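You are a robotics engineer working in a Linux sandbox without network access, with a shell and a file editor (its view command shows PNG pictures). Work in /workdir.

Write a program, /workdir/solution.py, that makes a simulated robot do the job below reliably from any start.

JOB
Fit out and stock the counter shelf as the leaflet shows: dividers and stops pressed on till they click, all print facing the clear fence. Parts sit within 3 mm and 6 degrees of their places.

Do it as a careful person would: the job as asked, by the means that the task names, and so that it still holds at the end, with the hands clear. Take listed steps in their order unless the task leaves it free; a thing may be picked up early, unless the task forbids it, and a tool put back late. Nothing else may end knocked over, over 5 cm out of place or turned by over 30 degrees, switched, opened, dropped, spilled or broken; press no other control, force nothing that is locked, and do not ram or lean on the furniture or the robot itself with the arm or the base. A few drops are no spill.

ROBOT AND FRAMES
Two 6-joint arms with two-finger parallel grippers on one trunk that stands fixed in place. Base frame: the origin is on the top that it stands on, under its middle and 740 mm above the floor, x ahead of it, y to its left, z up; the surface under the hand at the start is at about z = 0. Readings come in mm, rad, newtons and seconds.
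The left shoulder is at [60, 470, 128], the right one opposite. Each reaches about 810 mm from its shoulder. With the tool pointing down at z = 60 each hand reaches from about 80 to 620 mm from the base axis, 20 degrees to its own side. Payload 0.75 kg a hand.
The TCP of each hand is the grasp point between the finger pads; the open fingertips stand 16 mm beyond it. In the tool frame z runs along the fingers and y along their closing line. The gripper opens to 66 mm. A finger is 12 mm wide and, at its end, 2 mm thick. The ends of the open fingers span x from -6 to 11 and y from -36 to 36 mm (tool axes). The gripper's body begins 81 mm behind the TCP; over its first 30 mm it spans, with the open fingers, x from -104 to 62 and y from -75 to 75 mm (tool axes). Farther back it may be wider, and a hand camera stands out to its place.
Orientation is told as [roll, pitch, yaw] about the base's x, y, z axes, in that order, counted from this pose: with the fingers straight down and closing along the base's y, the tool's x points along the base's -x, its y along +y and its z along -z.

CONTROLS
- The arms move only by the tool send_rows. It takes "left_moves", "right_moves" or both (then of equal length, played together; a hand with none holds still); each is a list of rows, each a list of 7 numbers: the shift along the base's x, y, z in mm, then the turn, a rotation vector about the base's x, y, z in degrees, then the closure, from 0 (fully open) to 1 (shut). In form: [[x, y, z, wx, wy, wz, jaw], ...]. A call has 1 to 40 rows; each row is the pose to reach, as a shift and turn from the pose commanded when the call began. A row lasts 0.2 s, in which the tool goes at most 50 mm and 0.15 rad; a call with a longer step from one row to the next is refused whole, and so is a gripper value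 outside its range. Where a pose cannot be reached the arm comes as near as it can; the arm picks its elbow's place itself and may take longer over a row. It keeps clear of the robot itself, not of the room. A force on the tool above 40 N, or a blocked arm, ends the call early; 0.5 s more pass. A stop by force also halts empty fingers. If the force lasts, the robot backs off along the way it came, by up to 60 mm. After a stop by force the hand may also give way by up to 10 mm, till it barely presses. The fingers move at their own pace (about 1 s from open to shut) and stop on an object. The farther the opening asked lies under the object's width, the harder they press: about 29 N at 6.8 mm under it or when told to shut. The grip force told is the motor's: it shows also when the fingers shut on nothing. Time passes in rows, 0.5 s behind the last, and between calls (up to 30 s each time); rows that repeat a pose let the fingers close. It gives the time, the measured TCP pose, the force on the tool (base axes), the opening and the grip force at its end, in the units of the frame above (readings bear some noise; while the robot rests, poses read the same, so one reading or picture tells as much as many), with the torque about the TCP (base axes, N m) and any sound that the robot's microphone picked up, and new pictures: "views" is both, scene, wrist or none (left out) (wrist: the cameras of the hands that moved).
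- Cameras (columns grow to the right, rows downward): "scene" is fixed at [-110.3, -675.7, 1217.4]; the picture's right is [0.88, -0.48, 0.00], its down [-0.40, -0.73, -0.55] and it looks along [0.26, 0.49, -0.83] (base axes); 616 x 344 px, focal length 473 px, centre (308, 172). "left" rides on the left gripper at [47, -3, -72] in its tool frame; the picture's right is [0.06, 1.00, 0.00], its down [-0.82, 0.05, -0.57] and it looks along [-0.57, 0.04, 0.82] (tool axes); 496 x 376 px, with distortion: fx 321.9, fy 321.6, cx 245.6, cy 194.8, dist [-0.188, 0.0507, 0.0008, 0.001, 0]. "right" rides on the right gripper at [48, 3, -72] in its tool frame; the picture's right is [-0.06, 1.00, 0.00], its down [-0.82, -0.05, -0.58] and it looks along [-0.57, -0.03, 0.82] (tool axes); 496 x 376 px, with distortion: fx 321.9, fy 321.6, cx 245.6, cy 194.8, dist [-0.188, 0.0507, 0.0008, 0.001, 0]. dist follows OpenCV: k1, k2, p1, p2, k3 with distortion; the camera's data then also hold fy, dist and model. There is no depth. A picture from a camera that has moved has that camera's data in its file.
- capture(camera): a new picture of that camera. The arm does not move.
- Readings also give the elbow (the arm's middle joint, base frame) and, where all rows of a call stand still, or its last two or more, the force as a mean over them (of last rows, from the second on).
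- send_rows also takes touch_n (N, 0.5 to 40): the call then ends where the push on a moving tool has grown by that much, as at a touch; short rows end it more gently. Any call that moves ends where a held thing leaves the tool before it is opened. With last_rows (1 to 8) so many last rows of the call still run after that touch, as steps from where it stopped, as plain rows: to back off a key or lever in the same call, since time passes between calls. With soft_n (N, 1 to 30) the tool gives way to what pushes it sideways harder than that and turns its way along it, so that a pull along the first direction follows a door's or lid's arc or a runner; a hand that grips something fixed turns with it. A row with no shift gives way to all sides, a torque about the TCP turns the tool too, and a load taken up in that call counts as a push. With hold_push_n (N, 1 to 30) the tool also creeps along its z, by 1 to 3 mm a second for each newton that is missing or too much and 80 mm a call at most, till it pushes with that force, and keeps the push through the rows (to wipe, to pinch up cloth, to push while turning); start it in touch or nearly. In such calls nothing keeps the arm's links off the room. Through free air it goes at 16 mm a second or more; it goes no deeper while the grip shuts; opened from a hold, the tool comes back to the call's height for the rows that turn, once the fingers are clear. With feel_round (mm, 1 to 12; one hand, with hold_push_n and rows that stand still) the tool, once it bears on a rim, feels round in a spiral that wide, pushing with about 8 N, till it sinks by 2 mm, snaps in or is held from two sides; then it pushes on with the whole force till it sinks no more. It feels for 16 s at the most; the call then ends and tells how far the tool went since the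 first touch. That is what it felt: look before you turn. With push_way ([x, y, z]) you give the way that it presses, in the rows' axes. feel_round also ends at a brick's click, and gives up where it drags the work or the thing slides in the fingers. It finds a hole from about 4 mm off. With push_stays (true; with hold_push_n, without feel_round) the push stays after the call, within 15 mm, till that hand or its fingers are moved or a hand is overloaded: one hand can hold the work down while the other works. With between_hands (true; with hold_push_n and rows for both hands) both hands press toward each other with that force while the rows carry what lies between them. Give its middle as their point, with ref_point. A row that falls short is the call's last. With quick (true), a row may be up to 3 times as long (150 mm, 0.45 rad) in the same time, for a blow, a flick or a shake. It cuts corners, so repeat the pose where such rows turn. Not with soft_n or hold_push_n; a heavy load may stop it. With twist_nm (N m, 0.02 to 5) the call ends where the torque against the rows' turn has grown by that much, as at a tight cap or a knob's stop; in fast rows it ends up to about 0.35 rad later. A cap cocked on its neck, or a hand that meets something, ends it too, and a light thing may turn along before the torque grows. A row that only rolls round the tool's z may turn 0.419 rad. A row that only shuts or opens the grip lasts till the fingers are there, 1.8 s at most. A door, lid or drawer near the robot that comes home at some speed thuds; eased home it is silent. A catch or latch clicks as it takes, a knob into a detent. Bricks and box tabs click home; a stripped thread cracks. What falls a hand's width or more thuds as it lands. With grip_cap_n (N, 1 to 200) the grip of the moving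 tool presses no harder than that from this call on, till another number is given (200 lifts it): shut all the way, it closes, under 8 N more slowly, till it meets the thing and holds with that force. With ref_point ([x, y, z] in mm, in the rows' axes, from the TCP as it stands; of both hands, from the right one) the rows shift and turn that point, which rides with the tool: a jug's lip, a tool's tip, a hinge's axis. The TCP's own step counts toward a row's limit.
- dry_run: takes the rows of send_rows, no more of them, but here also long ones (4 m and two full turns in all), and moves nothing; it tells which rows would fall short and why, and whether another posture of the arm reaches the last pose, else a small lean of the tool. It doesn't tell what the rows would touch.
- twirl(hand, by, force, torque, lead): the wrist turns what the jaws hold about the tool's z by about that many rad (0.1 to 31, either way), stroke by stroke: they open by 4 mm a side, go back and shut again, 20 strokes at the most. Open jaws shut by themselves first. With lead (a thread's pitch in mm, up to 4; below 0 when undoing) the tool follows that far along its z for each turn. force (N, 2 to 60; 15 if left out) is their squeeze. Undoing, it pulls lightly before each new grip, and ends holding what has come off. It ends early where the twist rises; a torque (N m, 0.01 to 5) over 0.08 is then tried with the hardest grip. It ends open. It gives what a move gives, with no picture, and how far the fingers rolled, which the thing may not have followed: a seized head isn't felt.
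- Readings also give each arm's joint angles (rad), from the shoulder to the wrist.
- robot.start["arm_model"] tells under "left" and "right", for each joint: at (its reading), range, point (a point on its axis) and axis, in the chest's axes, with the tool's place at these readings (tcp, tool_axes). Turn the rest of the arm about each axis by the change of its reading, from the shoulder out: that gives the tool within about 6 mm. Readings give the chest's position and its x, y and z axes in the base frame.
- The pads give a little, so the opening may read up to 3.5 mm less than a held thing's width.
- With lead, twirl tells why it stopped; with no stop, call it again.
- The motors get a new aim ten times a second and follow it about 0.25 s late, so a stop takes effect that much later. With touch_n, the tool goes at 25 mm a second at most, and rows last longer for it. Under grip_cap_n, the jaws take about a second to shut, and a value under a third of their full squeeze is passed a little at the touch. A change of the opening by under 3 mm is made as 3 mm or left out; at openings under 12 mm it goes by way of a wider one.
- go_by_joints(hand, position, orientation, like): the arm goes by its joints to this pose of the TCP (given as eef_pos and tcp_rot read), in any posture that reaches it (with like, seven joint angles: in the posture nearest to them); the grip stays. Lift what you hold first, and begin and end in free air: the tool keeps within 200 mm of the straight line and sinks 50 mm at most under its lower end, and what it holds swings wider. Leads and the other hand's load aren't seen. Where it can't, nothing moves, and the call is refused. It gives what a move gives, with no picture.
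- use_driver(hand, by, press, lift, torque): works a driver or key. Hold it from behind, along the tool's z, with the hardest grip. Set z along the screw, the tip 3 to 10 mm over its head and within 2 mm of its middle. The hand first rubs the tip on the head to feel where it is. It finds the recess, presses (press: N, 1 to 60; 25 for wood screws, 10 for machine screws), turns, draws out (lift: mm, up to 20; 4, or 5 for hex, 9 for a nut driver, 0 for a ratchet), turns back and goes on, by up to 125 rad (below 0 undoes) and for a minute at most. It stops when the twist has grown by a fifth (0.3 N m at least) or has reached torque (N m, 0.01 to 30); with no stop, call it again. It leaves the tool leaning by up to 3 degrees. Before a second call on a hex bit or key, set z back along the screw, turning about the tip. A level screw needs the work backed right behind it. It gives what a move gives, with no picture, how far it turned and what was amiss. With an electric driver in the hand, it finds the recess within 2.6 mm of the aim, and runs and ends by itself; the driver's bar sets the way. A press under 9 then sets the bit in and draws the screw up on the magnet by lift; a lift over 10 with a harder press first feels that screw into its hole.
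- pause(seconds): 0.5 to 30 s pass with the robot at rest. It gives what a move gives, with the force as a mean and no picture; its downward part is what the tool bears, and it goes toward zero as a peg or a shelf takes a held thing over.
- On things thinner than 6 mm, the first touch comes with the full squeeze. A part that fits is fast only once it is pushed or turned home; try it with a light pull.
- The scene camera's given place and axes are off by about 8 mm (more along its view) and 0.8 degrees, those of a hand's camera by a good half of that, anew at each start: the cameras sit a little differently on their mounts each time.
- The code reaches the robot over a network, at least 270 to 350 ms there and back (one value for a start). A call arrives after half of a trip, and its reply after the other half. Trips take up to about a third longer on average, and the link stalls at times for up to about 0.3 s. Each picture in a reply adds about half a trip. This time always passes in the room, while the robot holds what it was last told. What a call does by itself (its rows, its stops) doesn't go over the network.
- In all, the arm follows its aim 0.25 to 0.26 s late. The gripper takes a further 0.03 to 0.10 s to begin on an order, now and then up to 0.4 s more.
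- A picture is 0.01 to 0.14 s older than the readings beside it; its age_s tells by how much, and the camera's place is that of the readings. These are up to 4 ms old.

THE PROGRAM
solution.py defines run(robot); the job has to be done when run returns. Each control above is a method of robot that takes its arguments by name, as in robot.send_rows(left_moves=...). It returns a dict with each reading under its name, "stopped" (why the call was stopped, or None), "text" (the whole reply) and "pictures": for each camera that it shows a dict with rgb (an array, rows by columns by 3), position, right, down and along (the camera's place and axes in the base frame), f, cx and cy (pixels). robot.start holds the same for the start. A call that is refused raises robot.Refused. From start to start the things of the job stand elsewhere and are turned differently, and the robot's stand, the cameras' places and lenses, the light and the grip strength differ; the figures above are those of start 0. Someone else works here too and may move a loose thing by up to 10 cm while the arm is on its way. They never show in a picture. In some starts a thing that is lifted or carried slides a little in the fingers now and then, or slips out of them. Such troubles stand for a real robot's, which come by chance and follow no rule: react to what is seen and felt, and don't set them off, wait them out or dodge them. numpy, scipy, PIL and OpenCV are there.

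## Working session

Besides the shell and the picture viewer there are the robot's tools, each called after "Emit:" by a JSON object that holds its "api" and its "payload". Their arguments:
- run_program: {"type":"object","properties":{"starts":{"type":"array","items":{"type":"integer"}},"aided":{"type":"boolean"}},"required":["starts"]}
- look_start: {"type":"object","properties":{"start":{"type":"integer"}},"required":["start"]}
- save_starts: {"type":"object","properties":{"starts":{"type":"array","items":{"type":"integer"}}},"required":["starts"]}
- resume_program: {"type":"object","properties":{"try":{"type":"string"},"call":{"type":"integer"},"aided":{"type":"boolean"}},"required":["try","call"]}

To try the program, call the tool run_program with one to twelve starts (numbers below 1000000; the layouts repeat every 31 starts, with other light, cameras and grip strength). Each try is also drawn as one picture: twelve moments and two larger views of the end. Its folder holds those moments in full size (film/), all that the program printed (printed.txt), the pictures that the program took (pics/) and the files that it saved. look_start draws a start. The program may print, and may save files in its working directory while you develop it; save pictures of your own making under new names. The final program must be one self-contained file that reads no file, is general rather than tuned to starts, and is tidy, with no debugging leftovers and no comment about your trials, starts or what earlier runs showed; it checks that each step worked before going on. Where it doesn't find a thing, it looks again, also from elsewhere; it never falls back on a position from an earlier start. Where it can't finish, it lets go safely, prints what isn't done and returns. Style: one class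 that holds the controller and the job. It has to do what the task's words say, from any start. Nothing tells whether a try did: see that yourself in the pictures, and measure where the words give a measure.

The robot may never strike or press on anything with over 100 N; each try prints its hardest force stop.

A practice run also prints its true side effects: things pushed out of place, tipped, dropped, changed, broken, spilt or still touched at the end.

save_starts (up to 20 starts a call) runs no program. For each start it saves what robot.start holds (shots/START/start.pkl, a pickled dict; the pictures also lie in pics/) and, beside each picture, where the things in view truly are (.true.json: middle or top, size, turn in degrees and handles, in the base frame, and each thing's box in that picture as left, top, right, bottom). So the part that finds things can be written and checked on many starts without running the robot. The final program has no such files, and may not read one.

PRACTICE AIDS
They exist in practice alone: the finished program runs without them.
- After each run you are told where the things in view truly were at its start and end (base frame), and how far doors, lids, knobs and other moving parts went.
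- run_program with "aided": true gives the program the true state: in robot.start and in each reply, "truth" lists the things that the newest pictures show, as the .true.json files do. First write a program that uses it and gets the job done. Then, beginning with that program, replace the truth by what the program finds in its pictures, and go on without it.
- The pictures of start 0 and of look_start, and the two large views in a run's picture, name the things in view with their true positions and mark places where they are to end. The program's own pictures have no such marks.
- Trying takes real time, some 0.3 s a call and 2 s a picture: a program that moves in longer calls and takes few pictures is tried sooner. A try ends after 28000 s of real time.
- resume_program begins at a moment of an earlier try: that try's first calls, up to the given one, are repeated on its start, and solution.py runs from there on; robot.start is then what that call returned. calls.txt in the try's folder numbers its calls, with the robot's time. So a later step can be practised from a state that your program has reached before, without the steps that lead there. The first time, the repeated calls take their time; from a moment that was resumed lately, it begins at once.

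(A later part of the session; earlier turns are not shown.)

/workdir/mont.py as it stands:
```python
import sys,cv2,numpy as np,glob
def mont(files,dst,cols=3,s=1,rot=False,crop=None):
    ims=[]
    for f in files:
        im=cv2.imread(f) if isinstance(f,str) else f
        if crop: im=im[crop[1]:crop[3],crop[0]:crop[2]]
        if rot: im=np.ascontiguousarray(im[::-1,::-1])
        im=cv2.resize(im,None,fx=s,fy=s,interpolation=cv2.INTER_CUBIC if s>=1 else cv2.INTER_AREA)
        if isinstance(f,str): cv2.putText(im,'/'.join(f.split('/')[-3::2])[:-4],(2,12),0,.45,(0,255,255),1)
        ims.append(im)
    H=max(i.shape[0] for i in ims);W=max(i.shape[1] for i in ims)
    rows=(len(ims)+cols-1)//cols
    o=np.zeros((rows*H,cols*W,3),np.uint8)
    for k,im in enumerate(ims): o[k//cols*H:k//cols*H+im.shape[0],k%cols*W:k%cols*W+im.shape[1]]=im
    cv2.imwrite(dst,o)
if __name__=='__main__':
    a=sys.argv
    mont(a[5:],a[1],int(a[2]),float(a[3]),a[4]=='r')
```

View /workdir/v/a.png

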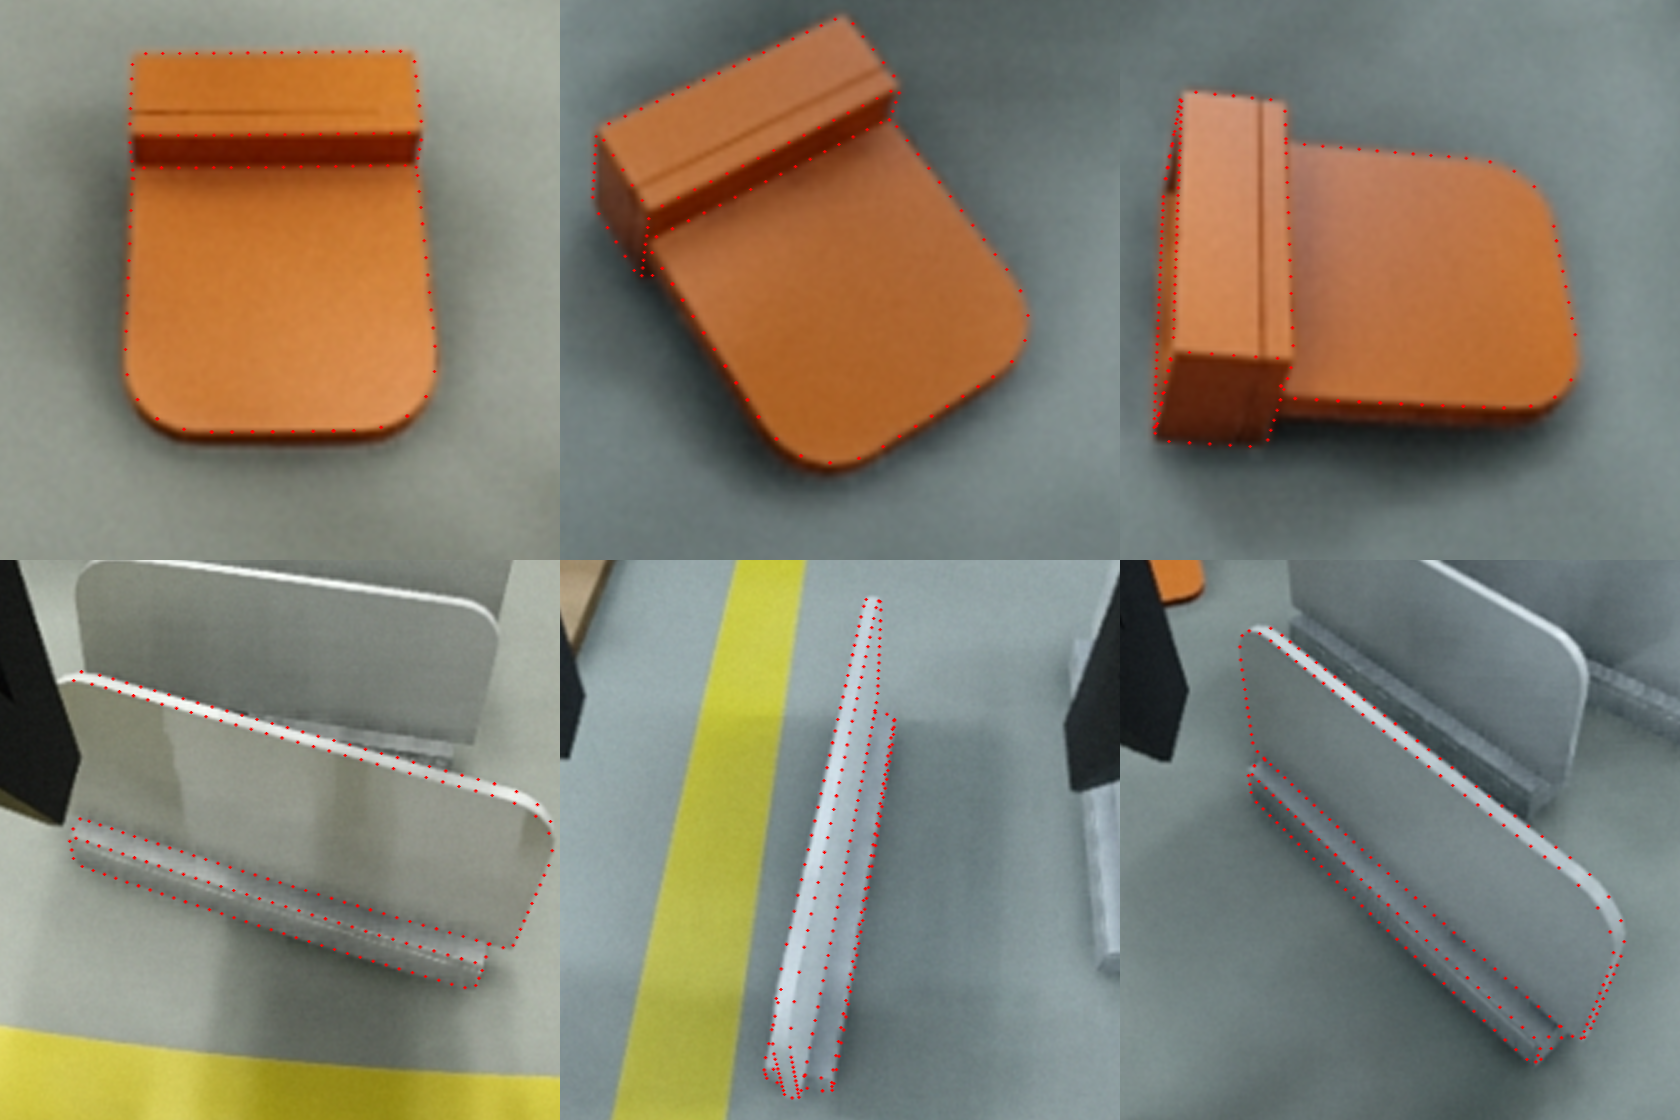

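```bash
mkdir -p /workdir/src; cd /workdir/src; cat > a_geom.py <<'E'
"""Fits out and stocks the counter shelf as its leaflet shows.

Lengths are in mm, angles in rad unless they are named degrees; a pose is a 4 x 4 matrix.
"""
import itertools
from types import SimpleNamespace as Record

import cv2
import numpy as np
from scipy.optimize import least_squares
from scipy.spatial.transform import Rotation

HANDS = ('left', 'right')
OTHER = {'left': 'right', 'right': 'left'}
SIDE = {'left': 1.0, 'right': -1.0}


# ---------------------------------------------------------------- poses

def turn(vector):
    return cv2.Rodrigues(np.asarray(vector, float))[0]


def turn_vector(R):
    return Rotation.from_matrix(R[:3, :3]).as_rotvec()


def pose(R=None, p=(0, 0, 0)):
    T = np.eye(4)
    T[:3, 3] = p
    if R is not None:
        T[:3, :3] = R[:3, :3]
    return T


def shift(x=0.0, y=0.0, z=0.0):
    return pose(None, (x, y, z))


def about(axis, degrees):
    return pose(turn(np.eye(3)['xyz'.index(axis)] * np.radians(degrees)))


def inverse(T):
    return pose(T[:3, :3].T, -T[:3, :3].T @ T[:3, 3])


def apply(T, points):
    return np.asarray(points, float) @ T[:3, :3].T + T[:3, 3]


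def from_twist(d):
    return pose(turn(d[3:]), d[:3])


def difference(A, B):
    """Shift and turn, in the base's axes, that lead from pose B to pose A."""
    return np.r_[A[:3, 3] - B[:3, 3], turn_vector(A[:3, :3] @ B[:3, :3].T)]


def moved(T, d):
    return pose(turn(d[3:]) @ T[:3, :3], T[:3, 3] + d[:3])


def heading(T):
    return np.degrees(np.arctan2(T[1, 0], T[0, 0]))


def norm(v):
    return float(np.linalg.norm(v))


# ---------------------------------------------------------------- arms

JOINTS = [0, 1, 3, 4, 5, 6]
DOWN = about('y', 180)
DEAD_BAND = np.array([.004, .010, .005, .0015, .001, .0045])
FULL_OPENING = 66.0
TIP = np.array([3.7, 0.0, 15.4])


def make_arm(model, chest):
    axes = np.array(model['axis'])[JOINTS]
    tool = Rotation.from_matrix(np.array(model['tool_axes']).T).as_matrix()
    limits = np.array(model['range'])[JOINTS] + [.08, -.08]
    limits[2, 0], limits[4, 0] = .55, .15
    return Record(zero=np.array(model['at'])[JOINTS], limits=limits,
                  points=np.array(model['point'])[JOINTS] + chest,
                  axes=axes / np.linalg.norm(axes, axis=1)[:, None],
                  tool=pose(tool, np.array(model['tcp']) + chest))


def forward(arm, q):
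    """The tool's pose, its Jacobian and a point on each joint's axis."""
    R, p, axes, points = np.eye(3), np.zeros(3), [], []
    for axis, point, angle in zip(arm.axes, arm.points, q - arm.zero):
        axes.append(R @ axis)
        points.append(R @ point + p)
        R = R @ turn(axis * angle)
        p = points[-1] - R @ point
    T = pose(R, p) @ arm.tool
    axes, points = np.array(axes), np.array(points)
    return T, np.vstack([np.cross(axes, T[:3, 3] - points).T, axes.T]), points


def solve_joints(arm, T, q):
    """Joint angles near q that bring the tool to T, or None."""
    weights = np.array([1, 1, 1, 200, 200, 200.0])
    before = np.inf
    for _ in range(40):
        now, J, _ = forward(arm, q)
        error = np.r_[T[:3, 3] - now[:3, 3], cv2.Rodrigues(T[:3, :3] @ now[:3, :3].T)[0][:, 0]] * weights
        if norm(error) < .05:
            return q
        if abs(before - norm(error)) < .01 * norm(error):
            return None
        before, J = norm(error), J * weights[:, None]
        step = np.linalg.solve(J.T @ J + 25 * np.eye(6), J.T @ error)
        q = np.clip(q + step * min(1, .5 / np.abs(step).max()), *arm.limits.T)
    return None


def natural_joints(arm, T):
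    """The elbow-up posture with an untwisted forearm that brings the tool to T, or None."""
    wrist = T[:3, 3] - 200 * T[:3, 2] - arm.points[1]
    if not 170 < norm(wrist) < 606 or norm(wrist[:2]) < 110:
        return None
    bend = np.arccos(norm(wrist) / 606)
    q = np.array([np.arctan2(wrist[1], wrist[0]) * arm.axes[0, 2],
                  np.arccos(wrist[2] / norm(wrist)) - bend - .2, 2 * bend + .2, 0, 0, 0])
    q[4] = np.pi - q[1] - q[2]
    roll = forward(arm, q)[0][:3, :3].T @ T[:3, :3]
    q[5] = np.arctan2(roll[1, 0] - roll[0, 1], roll[0, 0] + roll[1, 1]) * (arm.axes[5] @ arm.tool[:3, 2])
    q = solve_joints(arm, T, np.clip(q, *arm.limits.T))
    return q if q is not None and abs(q[3]) < 1.45 else None


# ---------------------------------------------------------------- solids

def solid(T, low, high):
    """A box, as its middle's pose and its half sizes."""
    low, high = np.array(low, float), np.array(high, float)
    return T @ shift(*(low + high) / 2), (high - low) / 2


def clearance(points, solids):
    """Least distance from the points to the solids; negative inside them."""
    least = 1e3
    middle = points.mean(0)
    radius = np.linalg.norm(points - middle, axis=1).max()
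    for T, half in solids:
        if norm(T[:3, 3] - middle) - radius - norm(half) < min(least, 100):
            d = np.abs((points - T[:3, 3]) @ T[:3, :3]) - half
            least = min(least, (np.linalg.norm(np.maximum(d, 0), axis=1) + np.minimum(d.max(1), 0)).min())
    return least


def hidden(eye, points, solids, grow=0.0):
    """Which points the solids hide from the eye."""
    out = np.zeros(len(points), bool)
    for T, half in solids:
        origin = (eye - T[:3, 3]) @ T[:3, :3]
        way = (points - eye) @ T[:3, :3]
        way[np.abs(way) < 1e-9] = 1e-9
        a, b = (-half - grow - origin) / way, (half + grow - origin) / way
        enter, leave = np.minimum(a, b).max(1), np.maximum(a, b).min(1)
        out |= (enter < leave) & (enter < 1) & (leave > 0)
    return out


def box_surface(low, high, spacing):
    ticks = [np.linspace(a, b, int(np.ceil((b - a) / spacing)) + 1) for a, b in zip(low, high)]
    points = np.stack(np.meshgrid(*ticks), -1).reshape(-1, 3)
    return points[((points == low) | (points == high)).any(1)]


def finger_section(z, opening):
    """Span in x, and inner and outer y, of a finger at the tool's z."""
    back = TIP[2] - z
    return -2 - .36 * back, 9.2 + .2 * back, opening / 2 + .05 * back, opening / 2 + 2 + .44 * back


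GRIPPER_BODY = [((-104, -75, -150), (62, 75, -81)), ((-45, -45, -225), (45, 45, -150)),
                ((30, -25, -81), (70, 25, -60))]
BODY_POINTS = np.vstack([box_surface(low, high, 22) for low, high in GRIPPER_BODY])


def finger_points(opening):
    rings = []
    for z in np.r_[TIP[2]:-30:-6, -36:-82:-11]:
        x0, x1, inner, outer = finger_section(z, opening)
        rings += [(x, side * y, z) for x in np.linspace(x0, x1, 4) for side in (1, -1)
                  for y in np.linspace(inner, outer, 2 if z > 0 else 4)]
    return np.array(rings)


def gripper_solids(T, opening):
    solids = [solid(T, low, high) for low, high in GRIPPER_BODY]
    for z0, z1 in ((5, TIP[2]), (-8, 5), (-28, -8), (-52, -28), (-81, -52)):
        x0, x1, _, outer = finger_section(z0, opening)
        solids += [solid(T, (x0, opening / 2, z0), (x1, outer, z1)),
                   solid(T, (x0, -outer, z0), (x1, -opening / 2, z1))]
    return solids
E
cat > b_shapes.py <<'E'


# ---------------------------------------------------------------- shapes
# A shape holds its boxes and samples of its edges. Each sample is a row: point, tangent, the
# normals of its two faces, the way to its brighter side (zero if unknown) and a weight.

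UP = np.array([0, 0, 1.0])
NOWHERE = np.zeros(3)


def edge(a, b, normals, spacing, bright=NOWHERE, weight=1.0):
    a, b = np.array(a, float), np.array(b, float)
    count = max(1, round(norm(b - a) / spacing))
    return [np.r_[a + (b - a) * (k + .5) / count, (b - a) / norm(b - a), normals[0], normals[1], bright, weight]
            for k in range(count)]


def rectangle(x, y, a, b, z):
    return [(x - a, y - b, z), (x + a, y - b, z), (x + a, y + b, z), (x - a, y + b, z)]


def loft(rings, spacing, weights=1.0, lit=None):
    """Edges of the convex solid through rings of corners; lit is its 'cap' or 'band' if that is bright."""
    rings = np.array(rings, float)
    count, corners = rings.shape[:2]
    weights = np.broadcast_to(weights, count)

    def normal(*face):
        v = np.cross(face, np.roll(face, -1, 0)).sum(0)
        return v / norm(v) * np.sign(v @ (np.mean(face, 0) - rings.mean((0, 1))))

    faces = [[normal(*rings[0])] * corners]
    faces += [[normal(a[k - 1], a[k], b[k], b[k - 1]) for k in range(corners)] for a, b in zip(rings, rings[1:])]
    faces += [[normal(*rings[-1])] * corners]
    rows = []
    for r, k in itertools.product(range(count), range(corners)):
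        below, above, bright = faces[r][k], faces[r + 1][k], NOWHERE
        if lit == 'cap' and r == count - 1:
            bright = -below * (1, 1, 0)
        if lit == 'band' and max(below[2], above[2]) > .7:
            bright = -below if r == 0 else -above
        rows += edge(rings[r, k - 1], rings[r, k], (below, above), spacing, bright, weights[r])
        if r < count - 1:
            beside = faces[r + 1][(k + 1) % corners]
            if above @ beside < .5 and norm(rings[r + 1, k] - rings[r, k]) > 2.7:
                rows += edge(rings[r, k], rings[r + 1, k], (above, beside), spacing, NOWHERE, weights[r])
    return rows


def block(x, y, a, b, z0, z1, spacing, weights=1.0):
    rows = loft([rectangle(x, y, a, b, z0), rectangle(x, y, a, b, z1)], spacing, weights)
    return rows, [((x - a, y - b, z0), (x + a, y + b, z1))]


def slot(y, a, b, z0, z1, inner_a, inner_b, spacing):
    rows, boxes = block(0, y, a, b, z0, z1, spacing, (.5, 1))
    rim = np.array(rectangle(0, y, inner_a, inner_b, z1))
    for k in range(4):
        rows += edge(rim[k - 1], rim[k], (UP, UP), spacing, np.cross(rim[k] - rim[k - 1], UP))
    return rows, boxes


def peg(x, y, a, b, spacing):
    rings = [rectangle(x, y, a, b, DECK), rectangle(x, y, a, b, PEG_TOP - 2.4),
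             rectangle(x, y, a - .9, b - .9, PEG_TOP)]
    return loft(rings, spacing, (.4, .6, 1), 'cap'), [((x - a, y - b, DECK), (x + a, y + b, PEG_TOP - 2.4))]


def blade(a, z0, z1, radius, spacing, lit=None):
    """An upright plate, 3 mm thick, with rounded upper corners."""
    arc = [(a - radius * (1 - np.cos(t)), z1 - radius * (1 - np.sin(t))) for t in np.linspace(0, np.pi / 2, 5)]
    outline = [(-a, z0), (a, z0)] + arc + [(-x, z) for x, z in arc[::-1]]
    rows = loft([[(x, y, z) for x, z in outline] for y in (-1.5, 1.5)], spacing, 1.0, lit)
    return rows, [((-a, -1.5, z0), (a, 1.5, z1 - radius)), ((-a + .6 * radius, -1.5, z0), (a - .6 * radius, 1.5, z1))]


def make_shape(*pieces):
    rows = np.array([row for piece in pieces for row in piece[0]])
    boxes = [box for piece in pieces for box in piece[1]]
    corners = np.array(boxes, float).reshape(-1, 3) if boxes else rows[:, :3]
    return Record(points=rows[:, :3], tangents=rows[:, 3:6], normals=(rows[:, 6:9], rows[:, 9:12]),
                  bright=rows[:, 12:15], weights=rows[:, 15], low=corners.min(0), high=corners.max(0),
                  solids=[solid(np.eye(4), low, high) for low, high in boxes])


def finger_edges(opening):
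    rows, back = [], (-UP, -UP)
    for side in (1, -1):
        far, near = np.array([-1.9, side * opening / 2, TIP[2]]), np.array([8.26, side * (opening / 2 + .95), TIP[2]])
        outer, inner = np.array([5, side * 10.95, -25]), np.array([-12.55, side * 3.45, -35])
        rows += edge(near + .08 * outer, near + outer, back, 1.5, (1, 0, 0))
        rows += edge(far + .06 * inner, far + inner, back, 1.5, (0, -side, 0))
        rows += edge(far + (1.5, 0, 0), far + (9.5, 0, 0), back, 1.3, (0, -side, 0))
    return make_shape((rows, []))


# The shelf's frame: x along it, y from the fence back to the header, z up from the table.
DECK, PEG_TOP = 18.0, 26.0
RAILS, RAIL_Y = (-133.5, -24.5, 44.5, 133.5), .3
STUDS, STUD_Y = (-79.0, 10.0, 89.0), 1.0
FENCE_Y, HEADER_Y, PACK_Y = -64.2, 66.7, -32.6
# The holder's frame: x along it, y from its fence to its header, z up from the table.
HOLDER_FLOOR, HOLDER_SLOTS = 8.0, 24.0
PACK_SIZES = {'green': (90, 45, 68), 'blue': (50, 45, 90), 'red': (70, 45, 75)}

SHAPES = {
    'shelf': make_shape(block(0, 0, 148.2, 78.2, 3, DECK, 5, (.3, 1)),
                        slot(FENCE_Y, 140, 6.4, DECK, 28, 136, 2.7, 5),
                        slot(HEADER_Y, 94.8, 6.4, DECK, 38, 90.9, 2.5, 5),
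                        *[peg(x, RAIL_Y, 2.75, 45, 4) for x in RAILS],
                        *[peg(x, STUD_Y, 11.8, 4.3, 3) for x in STUDS]),
    'holder': make_shape(block(0, 0, 145, 37.5, 0, HOLDER_FLOOR, 5),
                         block(0, -HOLDER_SLOTS, 140, 6.5, HOLDER_FLOOR, 18, 5),
                         block(0, HOLDER_SLOTS, 95, 6.5, HOLDER_FLOOR, 25, 5)),
    'stop': make_shape(block(0, 0, 16, 8.2, 0, 11, 2), blade(16, 11, 42, 8, 2)),
    'divider': make_shape(block(0, 0, 48.9, 7, 0, 10.8, 3, .7), blade(54, 10.8, 55, 12.2, 3, 'band')),
    'fence': make_shape(block(0, 0, 135, 2, 0, 34, 4)),
    'header': make_shape(block(0, 0, 90, 2, 0, 135, 4)),
    **{kind: make_shape(block(0, 0, a / 2, b / 2, 0, c, 3, (.5, 1))) for kind, (a, b, c) in PACK_SIZES.items()},
}


def solids_of(kind, T):
    return [(T @ middle, half) for middle, half in SHAPES[kind].solids]
E
cat > c_vision.py <<'E'


# ---------------------------------------------------------------- pictures

def make_view(picture):
    axes = np.array([picture['right'], picture['down'], picture['along']]).T
    rgb = np.ascontiguousarray(picture['rgb'])
    return Record(rgb=rgb, pose=pose(Rotation.from_matrix(axes).as_matrix(), picture['position']),
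                  focal=np.array([picture['f'], picture.get('fy', picture['f'])]),
                  centre=np.array([picture['cx'], picture['cy']]),
                  lens=np.array(picture.get('dist', np.zeros(5)), float),
                  covered=np.zeros(rgb.shape[:2], bool), slopes=None, tints=None)


def project(view, points):
    """Pixels of points in the base frame, and their depths."""
    P = (points - view.pose[:3, 3]) @ view.pose[:3, :3]
    depth = np.maximum(P[..., 2], 1.0)
    x, y = P[..., 0] / depth, P[..., 1] / depth
    r = np.minimum(x * x + y * y, 1.8)
    k1, k2, p1, p2, k3 = view.lens
    gain = 1 + r * (k1 + r * (k2 + r * k3))
    bent = np.stack([x * gain + 2 * p1 * x * y + p2 * (r + 2 * x * x),
                     y * gain + p1 * (r + 2 * y * y) + 2 * p2 * x * y], -1)
    return bent * view.focal + view.centre, P[..., 2]


def in_sight(view, points):
    """Which points fall on a part of the picture that the hand's own fingers leave free."""
    pixels, depth = project(view, points)
    height, width = view.covered.shape
    u, v = np.clip(pixels[..., 0], 0, width - 1).astype(int), np.clip(pixels[..., 1], 0, height - 1).astype(int)
    return (depth > 20) & (u > 2) & (u < width - 4) & (v > 2) & (v < height - 4) & ~view.covered[v, u]


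def sample(image, pixels):
    grid = pixels.astype(np.float32).reshape(-1, pixels.shape[-2], 2)
    return cv2.remap(image, grid, None, cv2.INTER_LINEAR).reshape(pixels.shape[:-1] + image.shape[2:])


def finger_cover(view, tool, opening):
    """The pixels that the hand's own fingers fill."""
    wedge = np.zeros(view.covered.shape, np.uint8)
    for side in (1, -1):
        def corners(z, side=side):
            x0, x1, inner, outer = finger_section(z, opening)
            return [(x0, side * (inner + .045 * (TIP[2] - z)), z), (x1 - 1, side * (outer - 1), z),
                    (x1, side * inner, z), (x0, side * outer, z)]
        for z in np.arange(TIP[2], -50, -8):
            pixels, depth = project(view, apply(tool, corners(z) + corners(z - 8)))
            if (depth > 8).all():
                cv2.fillConvexPoly(wedge, cv2.convexHull(np.round(pixels).astype(np.int32)), 1)
    dark = (cv2.blur(view.rgb, (3, 3)).max(2) < 55).astype(np.uint8)
    dark = cv2.morphologyEx(dark, cv2.MORPH_OPEN, np.ones((15, 15), np.uint8))
    dark[:int(view.centre[1])] = 0
    wedge |= dark & cv2.dilate(wedge, np.ones((61, 61), np.uint8))
    return cv2.dilate(wedge, cv2.getStructuringElement(cv2.MORPH_ELLIPSE, (9, 9))) > 0


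def slopes(view):
    """Colour gradients along the columns and rows, relative to the brightness round about."""
    if view.slopes is None:
        image = cv2.GaussianBlur(view.rgb.astype(np.float32), (0, 0), .5)
        level = 32 * (cv2.GaussianBlur(image.mean(2), (0, 0), 8)[..., None] + 25)
        view.slopes = cv2.Scharr(image, -1, 1, 0) / level, cv2.Scharr(image, -1, 0, 1) / level
    return view.slopes


def visible_samples(view, shape, T, blockers):
    eye, points = apply(inverse(T), view.pose[:3, 3]), apply(T, shape.points)
    way = eye - shape.points
    way /= np.linalg.norm(way, axis=1)[:, None]
    facing = np.maximum(*[(way * n).sum(1) for n in shape.normals]) > .01
    index = np.flatnonzero(facing & (np.abs((way * shape.tangents).sum(1)) < .985) & in_sight(view, points))
    index = index[~hidden(eye, shape.points[index], shape.solids, -.3)]
    return index[~hidden(view.pose[:3, 3], points[index], blockers, 1.0)]


def find_edges(view, shape, T, index, reach):
    """For each edge sample: its normal in the picture, and the places and strengths of edges along that."""
    points = apply(T, shape.points[index])
    pixels = project(view, points)[0]
    along = project(view, points + .3 * shape.tangents[index] @ T[:3, :3].T)[0] - pixels
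    along /= np.linalg.norm(along, axis=1)[:, None] + 1e-9
    across = np.c_[-along[:, 1], along[:, 0]]
    bright = ((project(view, points + .01 * shape.bright[index] @ T[:3, :3].T)[0] - pixels) * across).sum(1)
    offsets = np.arange(-reach - 1, reach + 1.01, .5)
    line = pixels[:, None] + offsets[None, :, None] * across[:, None]
    du, dv = [sum(sample(slope, line + s * along[:, None]) for s in (-1.5, 0, 1.5)) / 3 for slope in slopes(view)]
    rise = du * across[:, 0, None, None] + dv * across[:, 1, None, None]
    skew = du * along[:, 0, None, None] + dv * along[:, 1, None, None]
    size = np.sqrt((rise ** 2).mean(2))
    middle = size[:, 1:-1]
    strength = np.maximum(middle - 1.5 * np.sqrt((skew ** 2).mean(2))[:, 1:-1], 0)
    strength *= (middle > size[:, :-2]) & (middle >= size[:, 2:])
    strength *= np.where(rise.sum(2)[:, 1:-1] * bright[:, None] < -1e-9, .03, 1)
    strength *= sample(view.covered.astype(np.float32), line)[:, 1:-1] < .5
    best, rows = np.argsort(-strength, axis=1)[:, :4], np.arange(len(index))[:, None]
    before, peak, after = size[rows, best], size[rows, best + 1], size[rows, best + 2]
    fine = np.clip(.5 * (before - after) / np.minimum(before - 2 * peak + after, -1e-9), -.5, .5)
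    strength = strength[rows, best]
    strength = strength ** 2 / (strength ** 2 + .012 ** 2) * (strength / (strength[:, :1] + 1e-9)) ** .4
    return across, (pixels * across).sum(1)[:, None] + offsets[best + 1] + .5 * fine, strength


def fit_shape(views, shape, guess, frame, spread, reaches=(8, 4, 2), blockers=(), start=None):
    """Lays the shape's edges on those in the views.

    spread tells how far the pose may lie from the guess, as shifts and turns in the given frame.
    The result holds the pose, the share of the visible edges that were found and their count.
    """
    T = guess if start is None else start
    prior, axes = np.diag(1 / np.array(spread, float) ** 2), frame[:3, :3]
    result = Record(pose=T, score=0.0, count=0, information=prior)
    for reach in reaches:
        seen = [(view, visible_samples(view, shape, T, blockers)) for view in views]
        seen = [(view, index, *find_edges(view, shape, T, index, reach)) for view, index in seen if len(index) > 3]
        if not seen:
            return result
        for width in np.geomspace(.6 * reach, max(.25 * reach, .5), 4):
            change = inverse(frame) @ T @ inverse(guess) @ frame
            H, g = prior.copy(), -prior @ np.r_[change[:3, 3], cv2.Rodrigues(change[:3, :3])[0][:, 0]]
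            found = total = 0
            for view, index, across, places, strength in seen:
                points = apply(T, shape.points[index])
                here = (project(view, points + np.vstack([NOWHERE, .05 * axes.T])[:, None])[0] * across).sum(2)
                slope = (here[1:] - here[0]).T / .05
                J = np.c_[slope, np.cross((points - frame[:3, 3]) @ axes, slope)]
                gaps = places - here[0][:, None]
                likely = strength * np.exp(-.5 * (gaps / width) ** 2)
                mass = likely.sum(1)
                weight = .3 * shape.weights[index] * mass / (mass + .15) / width ** 2
                H += (J.T * weight) @ J
                g += J.T @ (weight * (likely * gaps).sum(1) / (mass + 1e-9))
                found += shape.weights[index] @ (strength * np.exp(-.5 * (gaps / .8) ** 2)).max(1)
                total += shape.weights[index].sum()
            T = frame @ from_twist(np.linalg.solve(H, g)) @ inverse(frame) @ T
        result = Record(pose=T, score=found / total, count=sum(len(s[1]) for s in seen), information=H)
    return result


def best_fit(views, shape, guess, frame, spread, tries, reaches=(8, 4, 2), blockers=()):
    """The best of several fits that begin at poses scattered round the guess."""
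    draws = np.random.default_rng(0).normal(size=(tries, 6)) * spread * .7
    draws[0] = 0
    fits = [fit_shape(views, shape, guess, frame, spread, reaches, blockers,
                      frame @ from_twist(d) @ inverse(frame) @ guess) for d in draws]
    most = max(fit.count for fit in fits) + 1
    return max(fits, key=lambda fit: fit.score * min(1, 1.25 * fit.count / most))
E
cd ..; cat > t8.py <<'E'
import sys,pickle,glob
exec(''.join(open(f'src/{f}.py').read() for f in ('a_geom','b_shapes','c_vision')))
from mont import mont
np.set_printoptions(precision=2,suppress=True,linewidth=200)
ims=[]
L=pickle.load(open('runs/006_start5/log.pkl','rb'))
for h in HANDS:
    R=[r for tag,hh,r in L if hh==h]
    for k,r in enumerate(R):
        v=make_view(r['pictures'][h]); T=pose(Rotation.from_euler('xyz',r[h+'_tcp_rot']).as_matrix(),r[h+'_eef_pos'])@DOWN
        if k==0:
            f=best_fit([v],finger_edges(66),T,T,(6,6,8,.006,.006,.006),12,(24,12,6,3,2)); X=inverse(T)@f.pose; print(f.score,X[:3,3])
        m=finger_cover(v,T@X,r[h+'_opening']); im=v.rgb[...,::-1].copy(); im[m,2]+=60
        if k in(0,3,6): ims.append(im)
    arm=make_arm(L[0][2]['arm_model'][h],np.array([0,0,128.]))
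    import time; t=time.time(); n=0; rg=np.random.default_rng(0)
    for k in range(300):
        q=rg.uniform([-.3,-.5,.6,-.8,.4,-2.9],[1.8,.8,2.2,.8,2,2.9]); q2=natural_joints(arm,forward(arm,q)[0]); n+=q2 is not None and abs(q2-q).max()<.01
    print(n,time.time()-t)
mont(ims,'v/a.png',3,.8,True)
E
python3 t8.py
```

```text
0.9884050122395647 [ 0.53 -7.59 -4.27]
289 0.25388622283935547
0.9832399162781424 [ 5.69  6.56 -9.55]
289 0.2519190311431885
```

View /workdir/v/a.png

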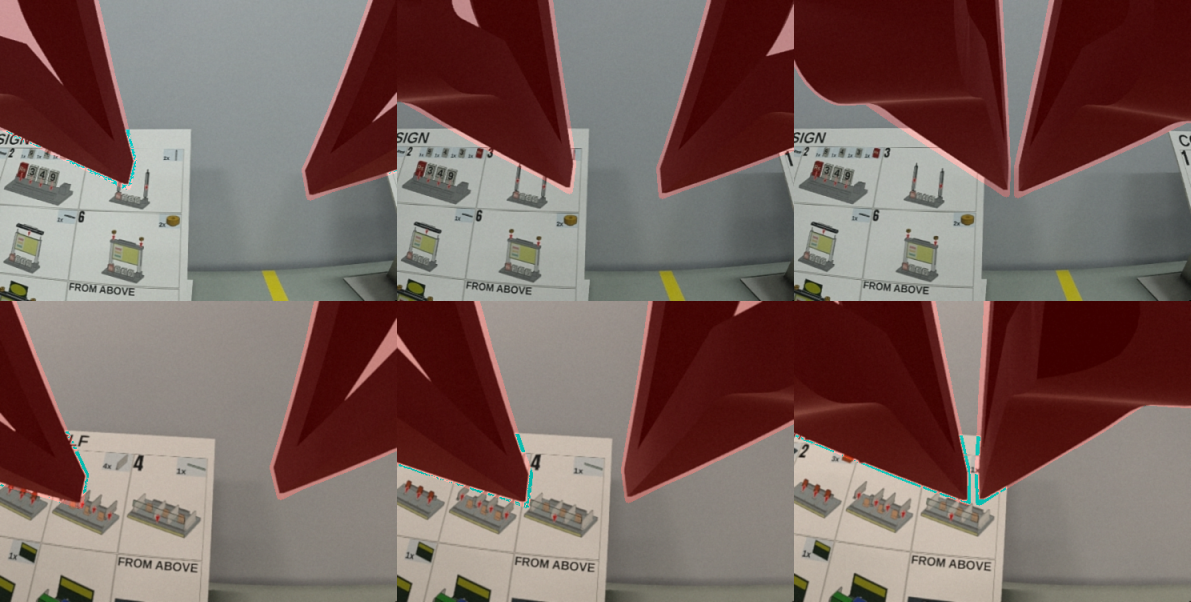

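```bash
cd /workdir; ls; ls src runs; cat src/a_geom.py
```

```text
base.py
bundle.py
mont.py
p1.pkl
p2.pkl
pf.pkl
pf2.pkl
pics
runs
shelf_fit.py
shelfposes.pkl
shots
solution.py
src
start0
t1.py
t2.py
t3.py
t4.py
t5.py
t6.py
t7.py
t8.py
v
view.py
vis.py
vis0.py
runs:
002_start1
004_start0
005_start0
005_start1
005_start13
006_start2
006_start5
007_start3
007_start4

src:
a_geom.py
b_shapes.py
c_vision.py
"""Fits out and stocks the counter shelf as its leaflet shows.

Lengths are in mm, angles in rad unless they are named degrees; a pose is a 4 x 4 matrix.
"""
import itertools
from types import SimpleNamespace as Record

import cv2
import numpy as np
from scipy.optimize import least_squares
from scipy.spatial.transform import Rotation

HANDS = ('left', 'right')
OTHER = {'left': 'right', 'right': 'left'}
SIDE = {'left': 1.0, 'right': -1.0}


# ---------------------------------------------------------------- poses

def turn(vector):
    return cv2.Rodrigues(np.asarray(vector, float))[0]


def turn_vector(R):
    return Rotation.from_matrix(R[:3, :3]).as_rotvec()


def pose(R=None, p=(0, 0, 0)):
    T = np.eye(4)
    T[:3, 3] = p
    if R is not None:
        T[:3, :3] = R[:3, :3]
    return T


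def shift(x=0.0, y=0.0, z=0.0):
    return pose(None, (x, y, z))


def about(axis, degrees):
    return pose(turn(np.eye(3)['xyz'.index(axis)] * np.radians(degrees)))


def inverse(T):
    return pose(T[:3, :3].T, -T[:3, :3].T @ T[:3, 3])


def apply(T, points):
    return np.asarray(points, float) @ T[:3, :3].T + T[:3, 3]


def from_twist(d):
    return pose(turn(d[3:]), d[:3])


def difference(A, B):
    """Shift and turn, in the base's axes, that lead from pose B to pose A."""
    return np.r_[A[:3, 3] - B[:3, 3], turn_vector(A[:3, :3] @ B[:3, :3].T)]


def moved(T, d):
    return pose(turn(d[3:]) @ T[:3, :3], T[:3, 3] + d[:3])


def heading(T):
    return np.degrees(np.arctan2(T[1, 0], T[0, 0]))


def norm(v):
    return float(np.linalg.norm(v))


# ---------------------------------------------------------------- arms

JOINTS = [0, 1, 3, 4, 5, 6]
DOWN = about('y', 180)
DEAD_BAND = np.array([.004, .010, .005, .0015, .001, .0045])
FULL_OPENING = 66.0
TIP = np.array([3.7, 0.0, 15.4])


def make_arm(model, chest):
    axes = np.array(model['axis'])[JOINTS]
    tool = Rotation.from_matrix(np.array(model['tool_axes']).T).as_matrix()
    limits = np.array(model['range'])[JOINTS] + [.08, -.08]
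    limits[2, 0], limits[4, 0] = .55, .15
    return Record(zero=np.array(model['at'])[JOINTS], limits=limits,
                  points=np.array(model['point'])[JOINTS] + chest,
                  axes=axes / np.linalg.norm(axes, axis=1)[:, None],
                  tool=pose(tool, np.array(model['tcp']) + chest))


def forward(arm, q):
    """The tool's pose, its Jacobian and a point on each joint's axis."""
    R, p, axes, points = np.eye(3), np.zeros(3), [], []
    for axis, point, angle in zip(arm.axes, arm.points, q - arm.zero):
        axes.append(R @ axis)
        points.append(R @ point + p)
        R = R @ turn(axis * angle)
        p = points[-1] - R @ point
    T = pose(R, p) @ arm.tool
    axes, points = np.array(axes), np.array(points)
    return T, np.vstack([np.cross(axes, T[:3, 3] - points).T, axes.T]), points


def solve_joints(arm, T, q):
    """Joint angles near q that bring the tool to T, or None."""
    weights = np.array([1, 1, 1, 200, 200, 200.0])
    before = np.inf
    for _ in range(40):
        now, J, _ = forward(arm, q)
        error = np.r_[T[:3, 3] - now[:3, 3], cv2.Rodrigues(T[:3, :3] @ now[:3, :3].T)[0][:, 0]] * weights
        if norm(error) < .05:
            return q
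        if abs(before - norm(error)) < .01 * norm(error):
            return None
        before, J = norm(error), J * weights[:, None]
        step = np.linalg.solve(J.T @ J + 25 * np.eye(6), J.T @ error)
        q = np.clip(q + step * min(1, .5 / np.abs(step).max()), *arm.limits.T)
    return None


def natural_joints(arm, T):
    """The elbow-up posture with an untwisted forearm that brings the tool to T, or None."""
    wrist = T[:3, 3] - 200 * T[:3, 2] - arm.points[1]
    if not 170 < norm(wrist) < 606 or norm(wrist[:2]) < 110:
        return None
    bend = np.arccos(norm(wrist) / 606)
    q = np.array([np.arctan2(wrist[1], wrist[0]) * arm.axes[0, 2],
                  np.arccos(wrist[2] / norm(wrist)) - bend - .2, 2 * bend + .2, 0, 0, 0])
    q[4] = np.pi - q[1] - q[2]
    roll = forward(arm, q)[0][:3, :3].T @ T[:3, :3]
    q[5] = np.arctan2(roll[1, 0] - roll[0, 1], roll[0, 0] + roll[1, 1]) * (arm.axes[5] @ arm.tool[:3, 2])
    q = solve_joints(arm, T, np.clip(q, *arm.limits.T))
    return q if q is not None and abs(q[3]) < 1.45 else None


# ---------------------------------------------------------------- solids

def solid(T, low, high):
    """A box, as its middle's pose and its half sizes."""
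    low, high = np.array(low, float), np.array(high, float)
    return T @ shift(*(low + high) / 2), (high - low) / 2


def clearance(points, solids):
    """Least distance from the points to the solids; negative inside them."""
    least = 1e3
    middle = points.mean(0)
    radius = np.linalg.norm(points - middle, axis=1).max()
    for T, half in solids:
        if norm(T[:3, 3] - middle) - radius - norm(half) < min(least, 100):
            d = np.abs((points - T[:3, 3]) @ T[:3, :3]) - half
            least = min(least, (np.linalg.norm(np.maximum(d, 0), axis=1) + np.minimum(d.max(1), 0)).min())
    return least


def hidden(eye, points, solids, grow=0.0):
    """Which points the solids hide from the eye."""
    out = np.zeros(len(points), bool)
    for T, half in solids:
        origin = (eye - T[:3, 3]) @ T[:3, :3]
        way = (points - eye) @ T[:3, :3]
        way[np.abs(way) < 1e-9] = 1e-9
        a, b = (-half - grow - origin) / way, (half + grow - origin) / way
        enter, leave = np.minimum(a, b).max(1), np.maximum(a, b).min(1)
        out |= (enter < leave) & (enter < 1) & (leave > 0)
    return out


def box_surface(low, high, spacing):
    ticks = [np.linspace(a, b, int(np.ceil((b - a) / spacing)) + 1) for a, b in zip(low, high)]
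    points = np.stack(np.meshgrid(*ticks), -1).reshape(-1, 3)
    return points[((points == low) | (points == high)).any(1)]


def finger_section(z, opening):
    """Span in x, and inner and outer y, of a finger at the tool's z."""
    back = TIP[2] - z
    return -2 - .36 * back, 9.2 + .2 * back, opening / 2 + .05 * back, opening / 2 + 2 + .44 * back


GRIPPER_BODY = [((-104, -75, -150), (62, 75, -81)), ((-45, -45, -225), (45, 45, -150)),
                ((30, -25, -81), (70, 25, -60))]
BODY_POINTS = np.vstack([box_surface(low, high, 22) for low, high in GRIPPER_BODY])


def finger_points(opening):
    rings = []
    for z in np.r_[TIP[2]:-30:-6, -36:-82:-11]:
        x0, x1, inner, outer = finger_section(z, opening)
        rings += [(x, side * y, z) for x in np.linspace(x0, x1, 4) for side in (1, -1)
                  for y in np.linspace(inner, outer, 2 if z > 0 else 4)]
    return np.array(rings)


def gripper_solids(T, opening):
    solids = [solid(T, low, high) for low, high in GRIPPER_BODY]
    for z0, z1 in ((5, TIP[2]), (-8, 5), (-28, -8), (-52, -28), (-81, -52)):
        x0, x1, _, outer = finger_section(z0, opening)
        solids += [solid(T, (x0, opening / 2, z0), (x1, outer, z1)),
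                   solid(T, (x0, -outer, z0), (x1, -opening / 2, z1))]
    return solids
```

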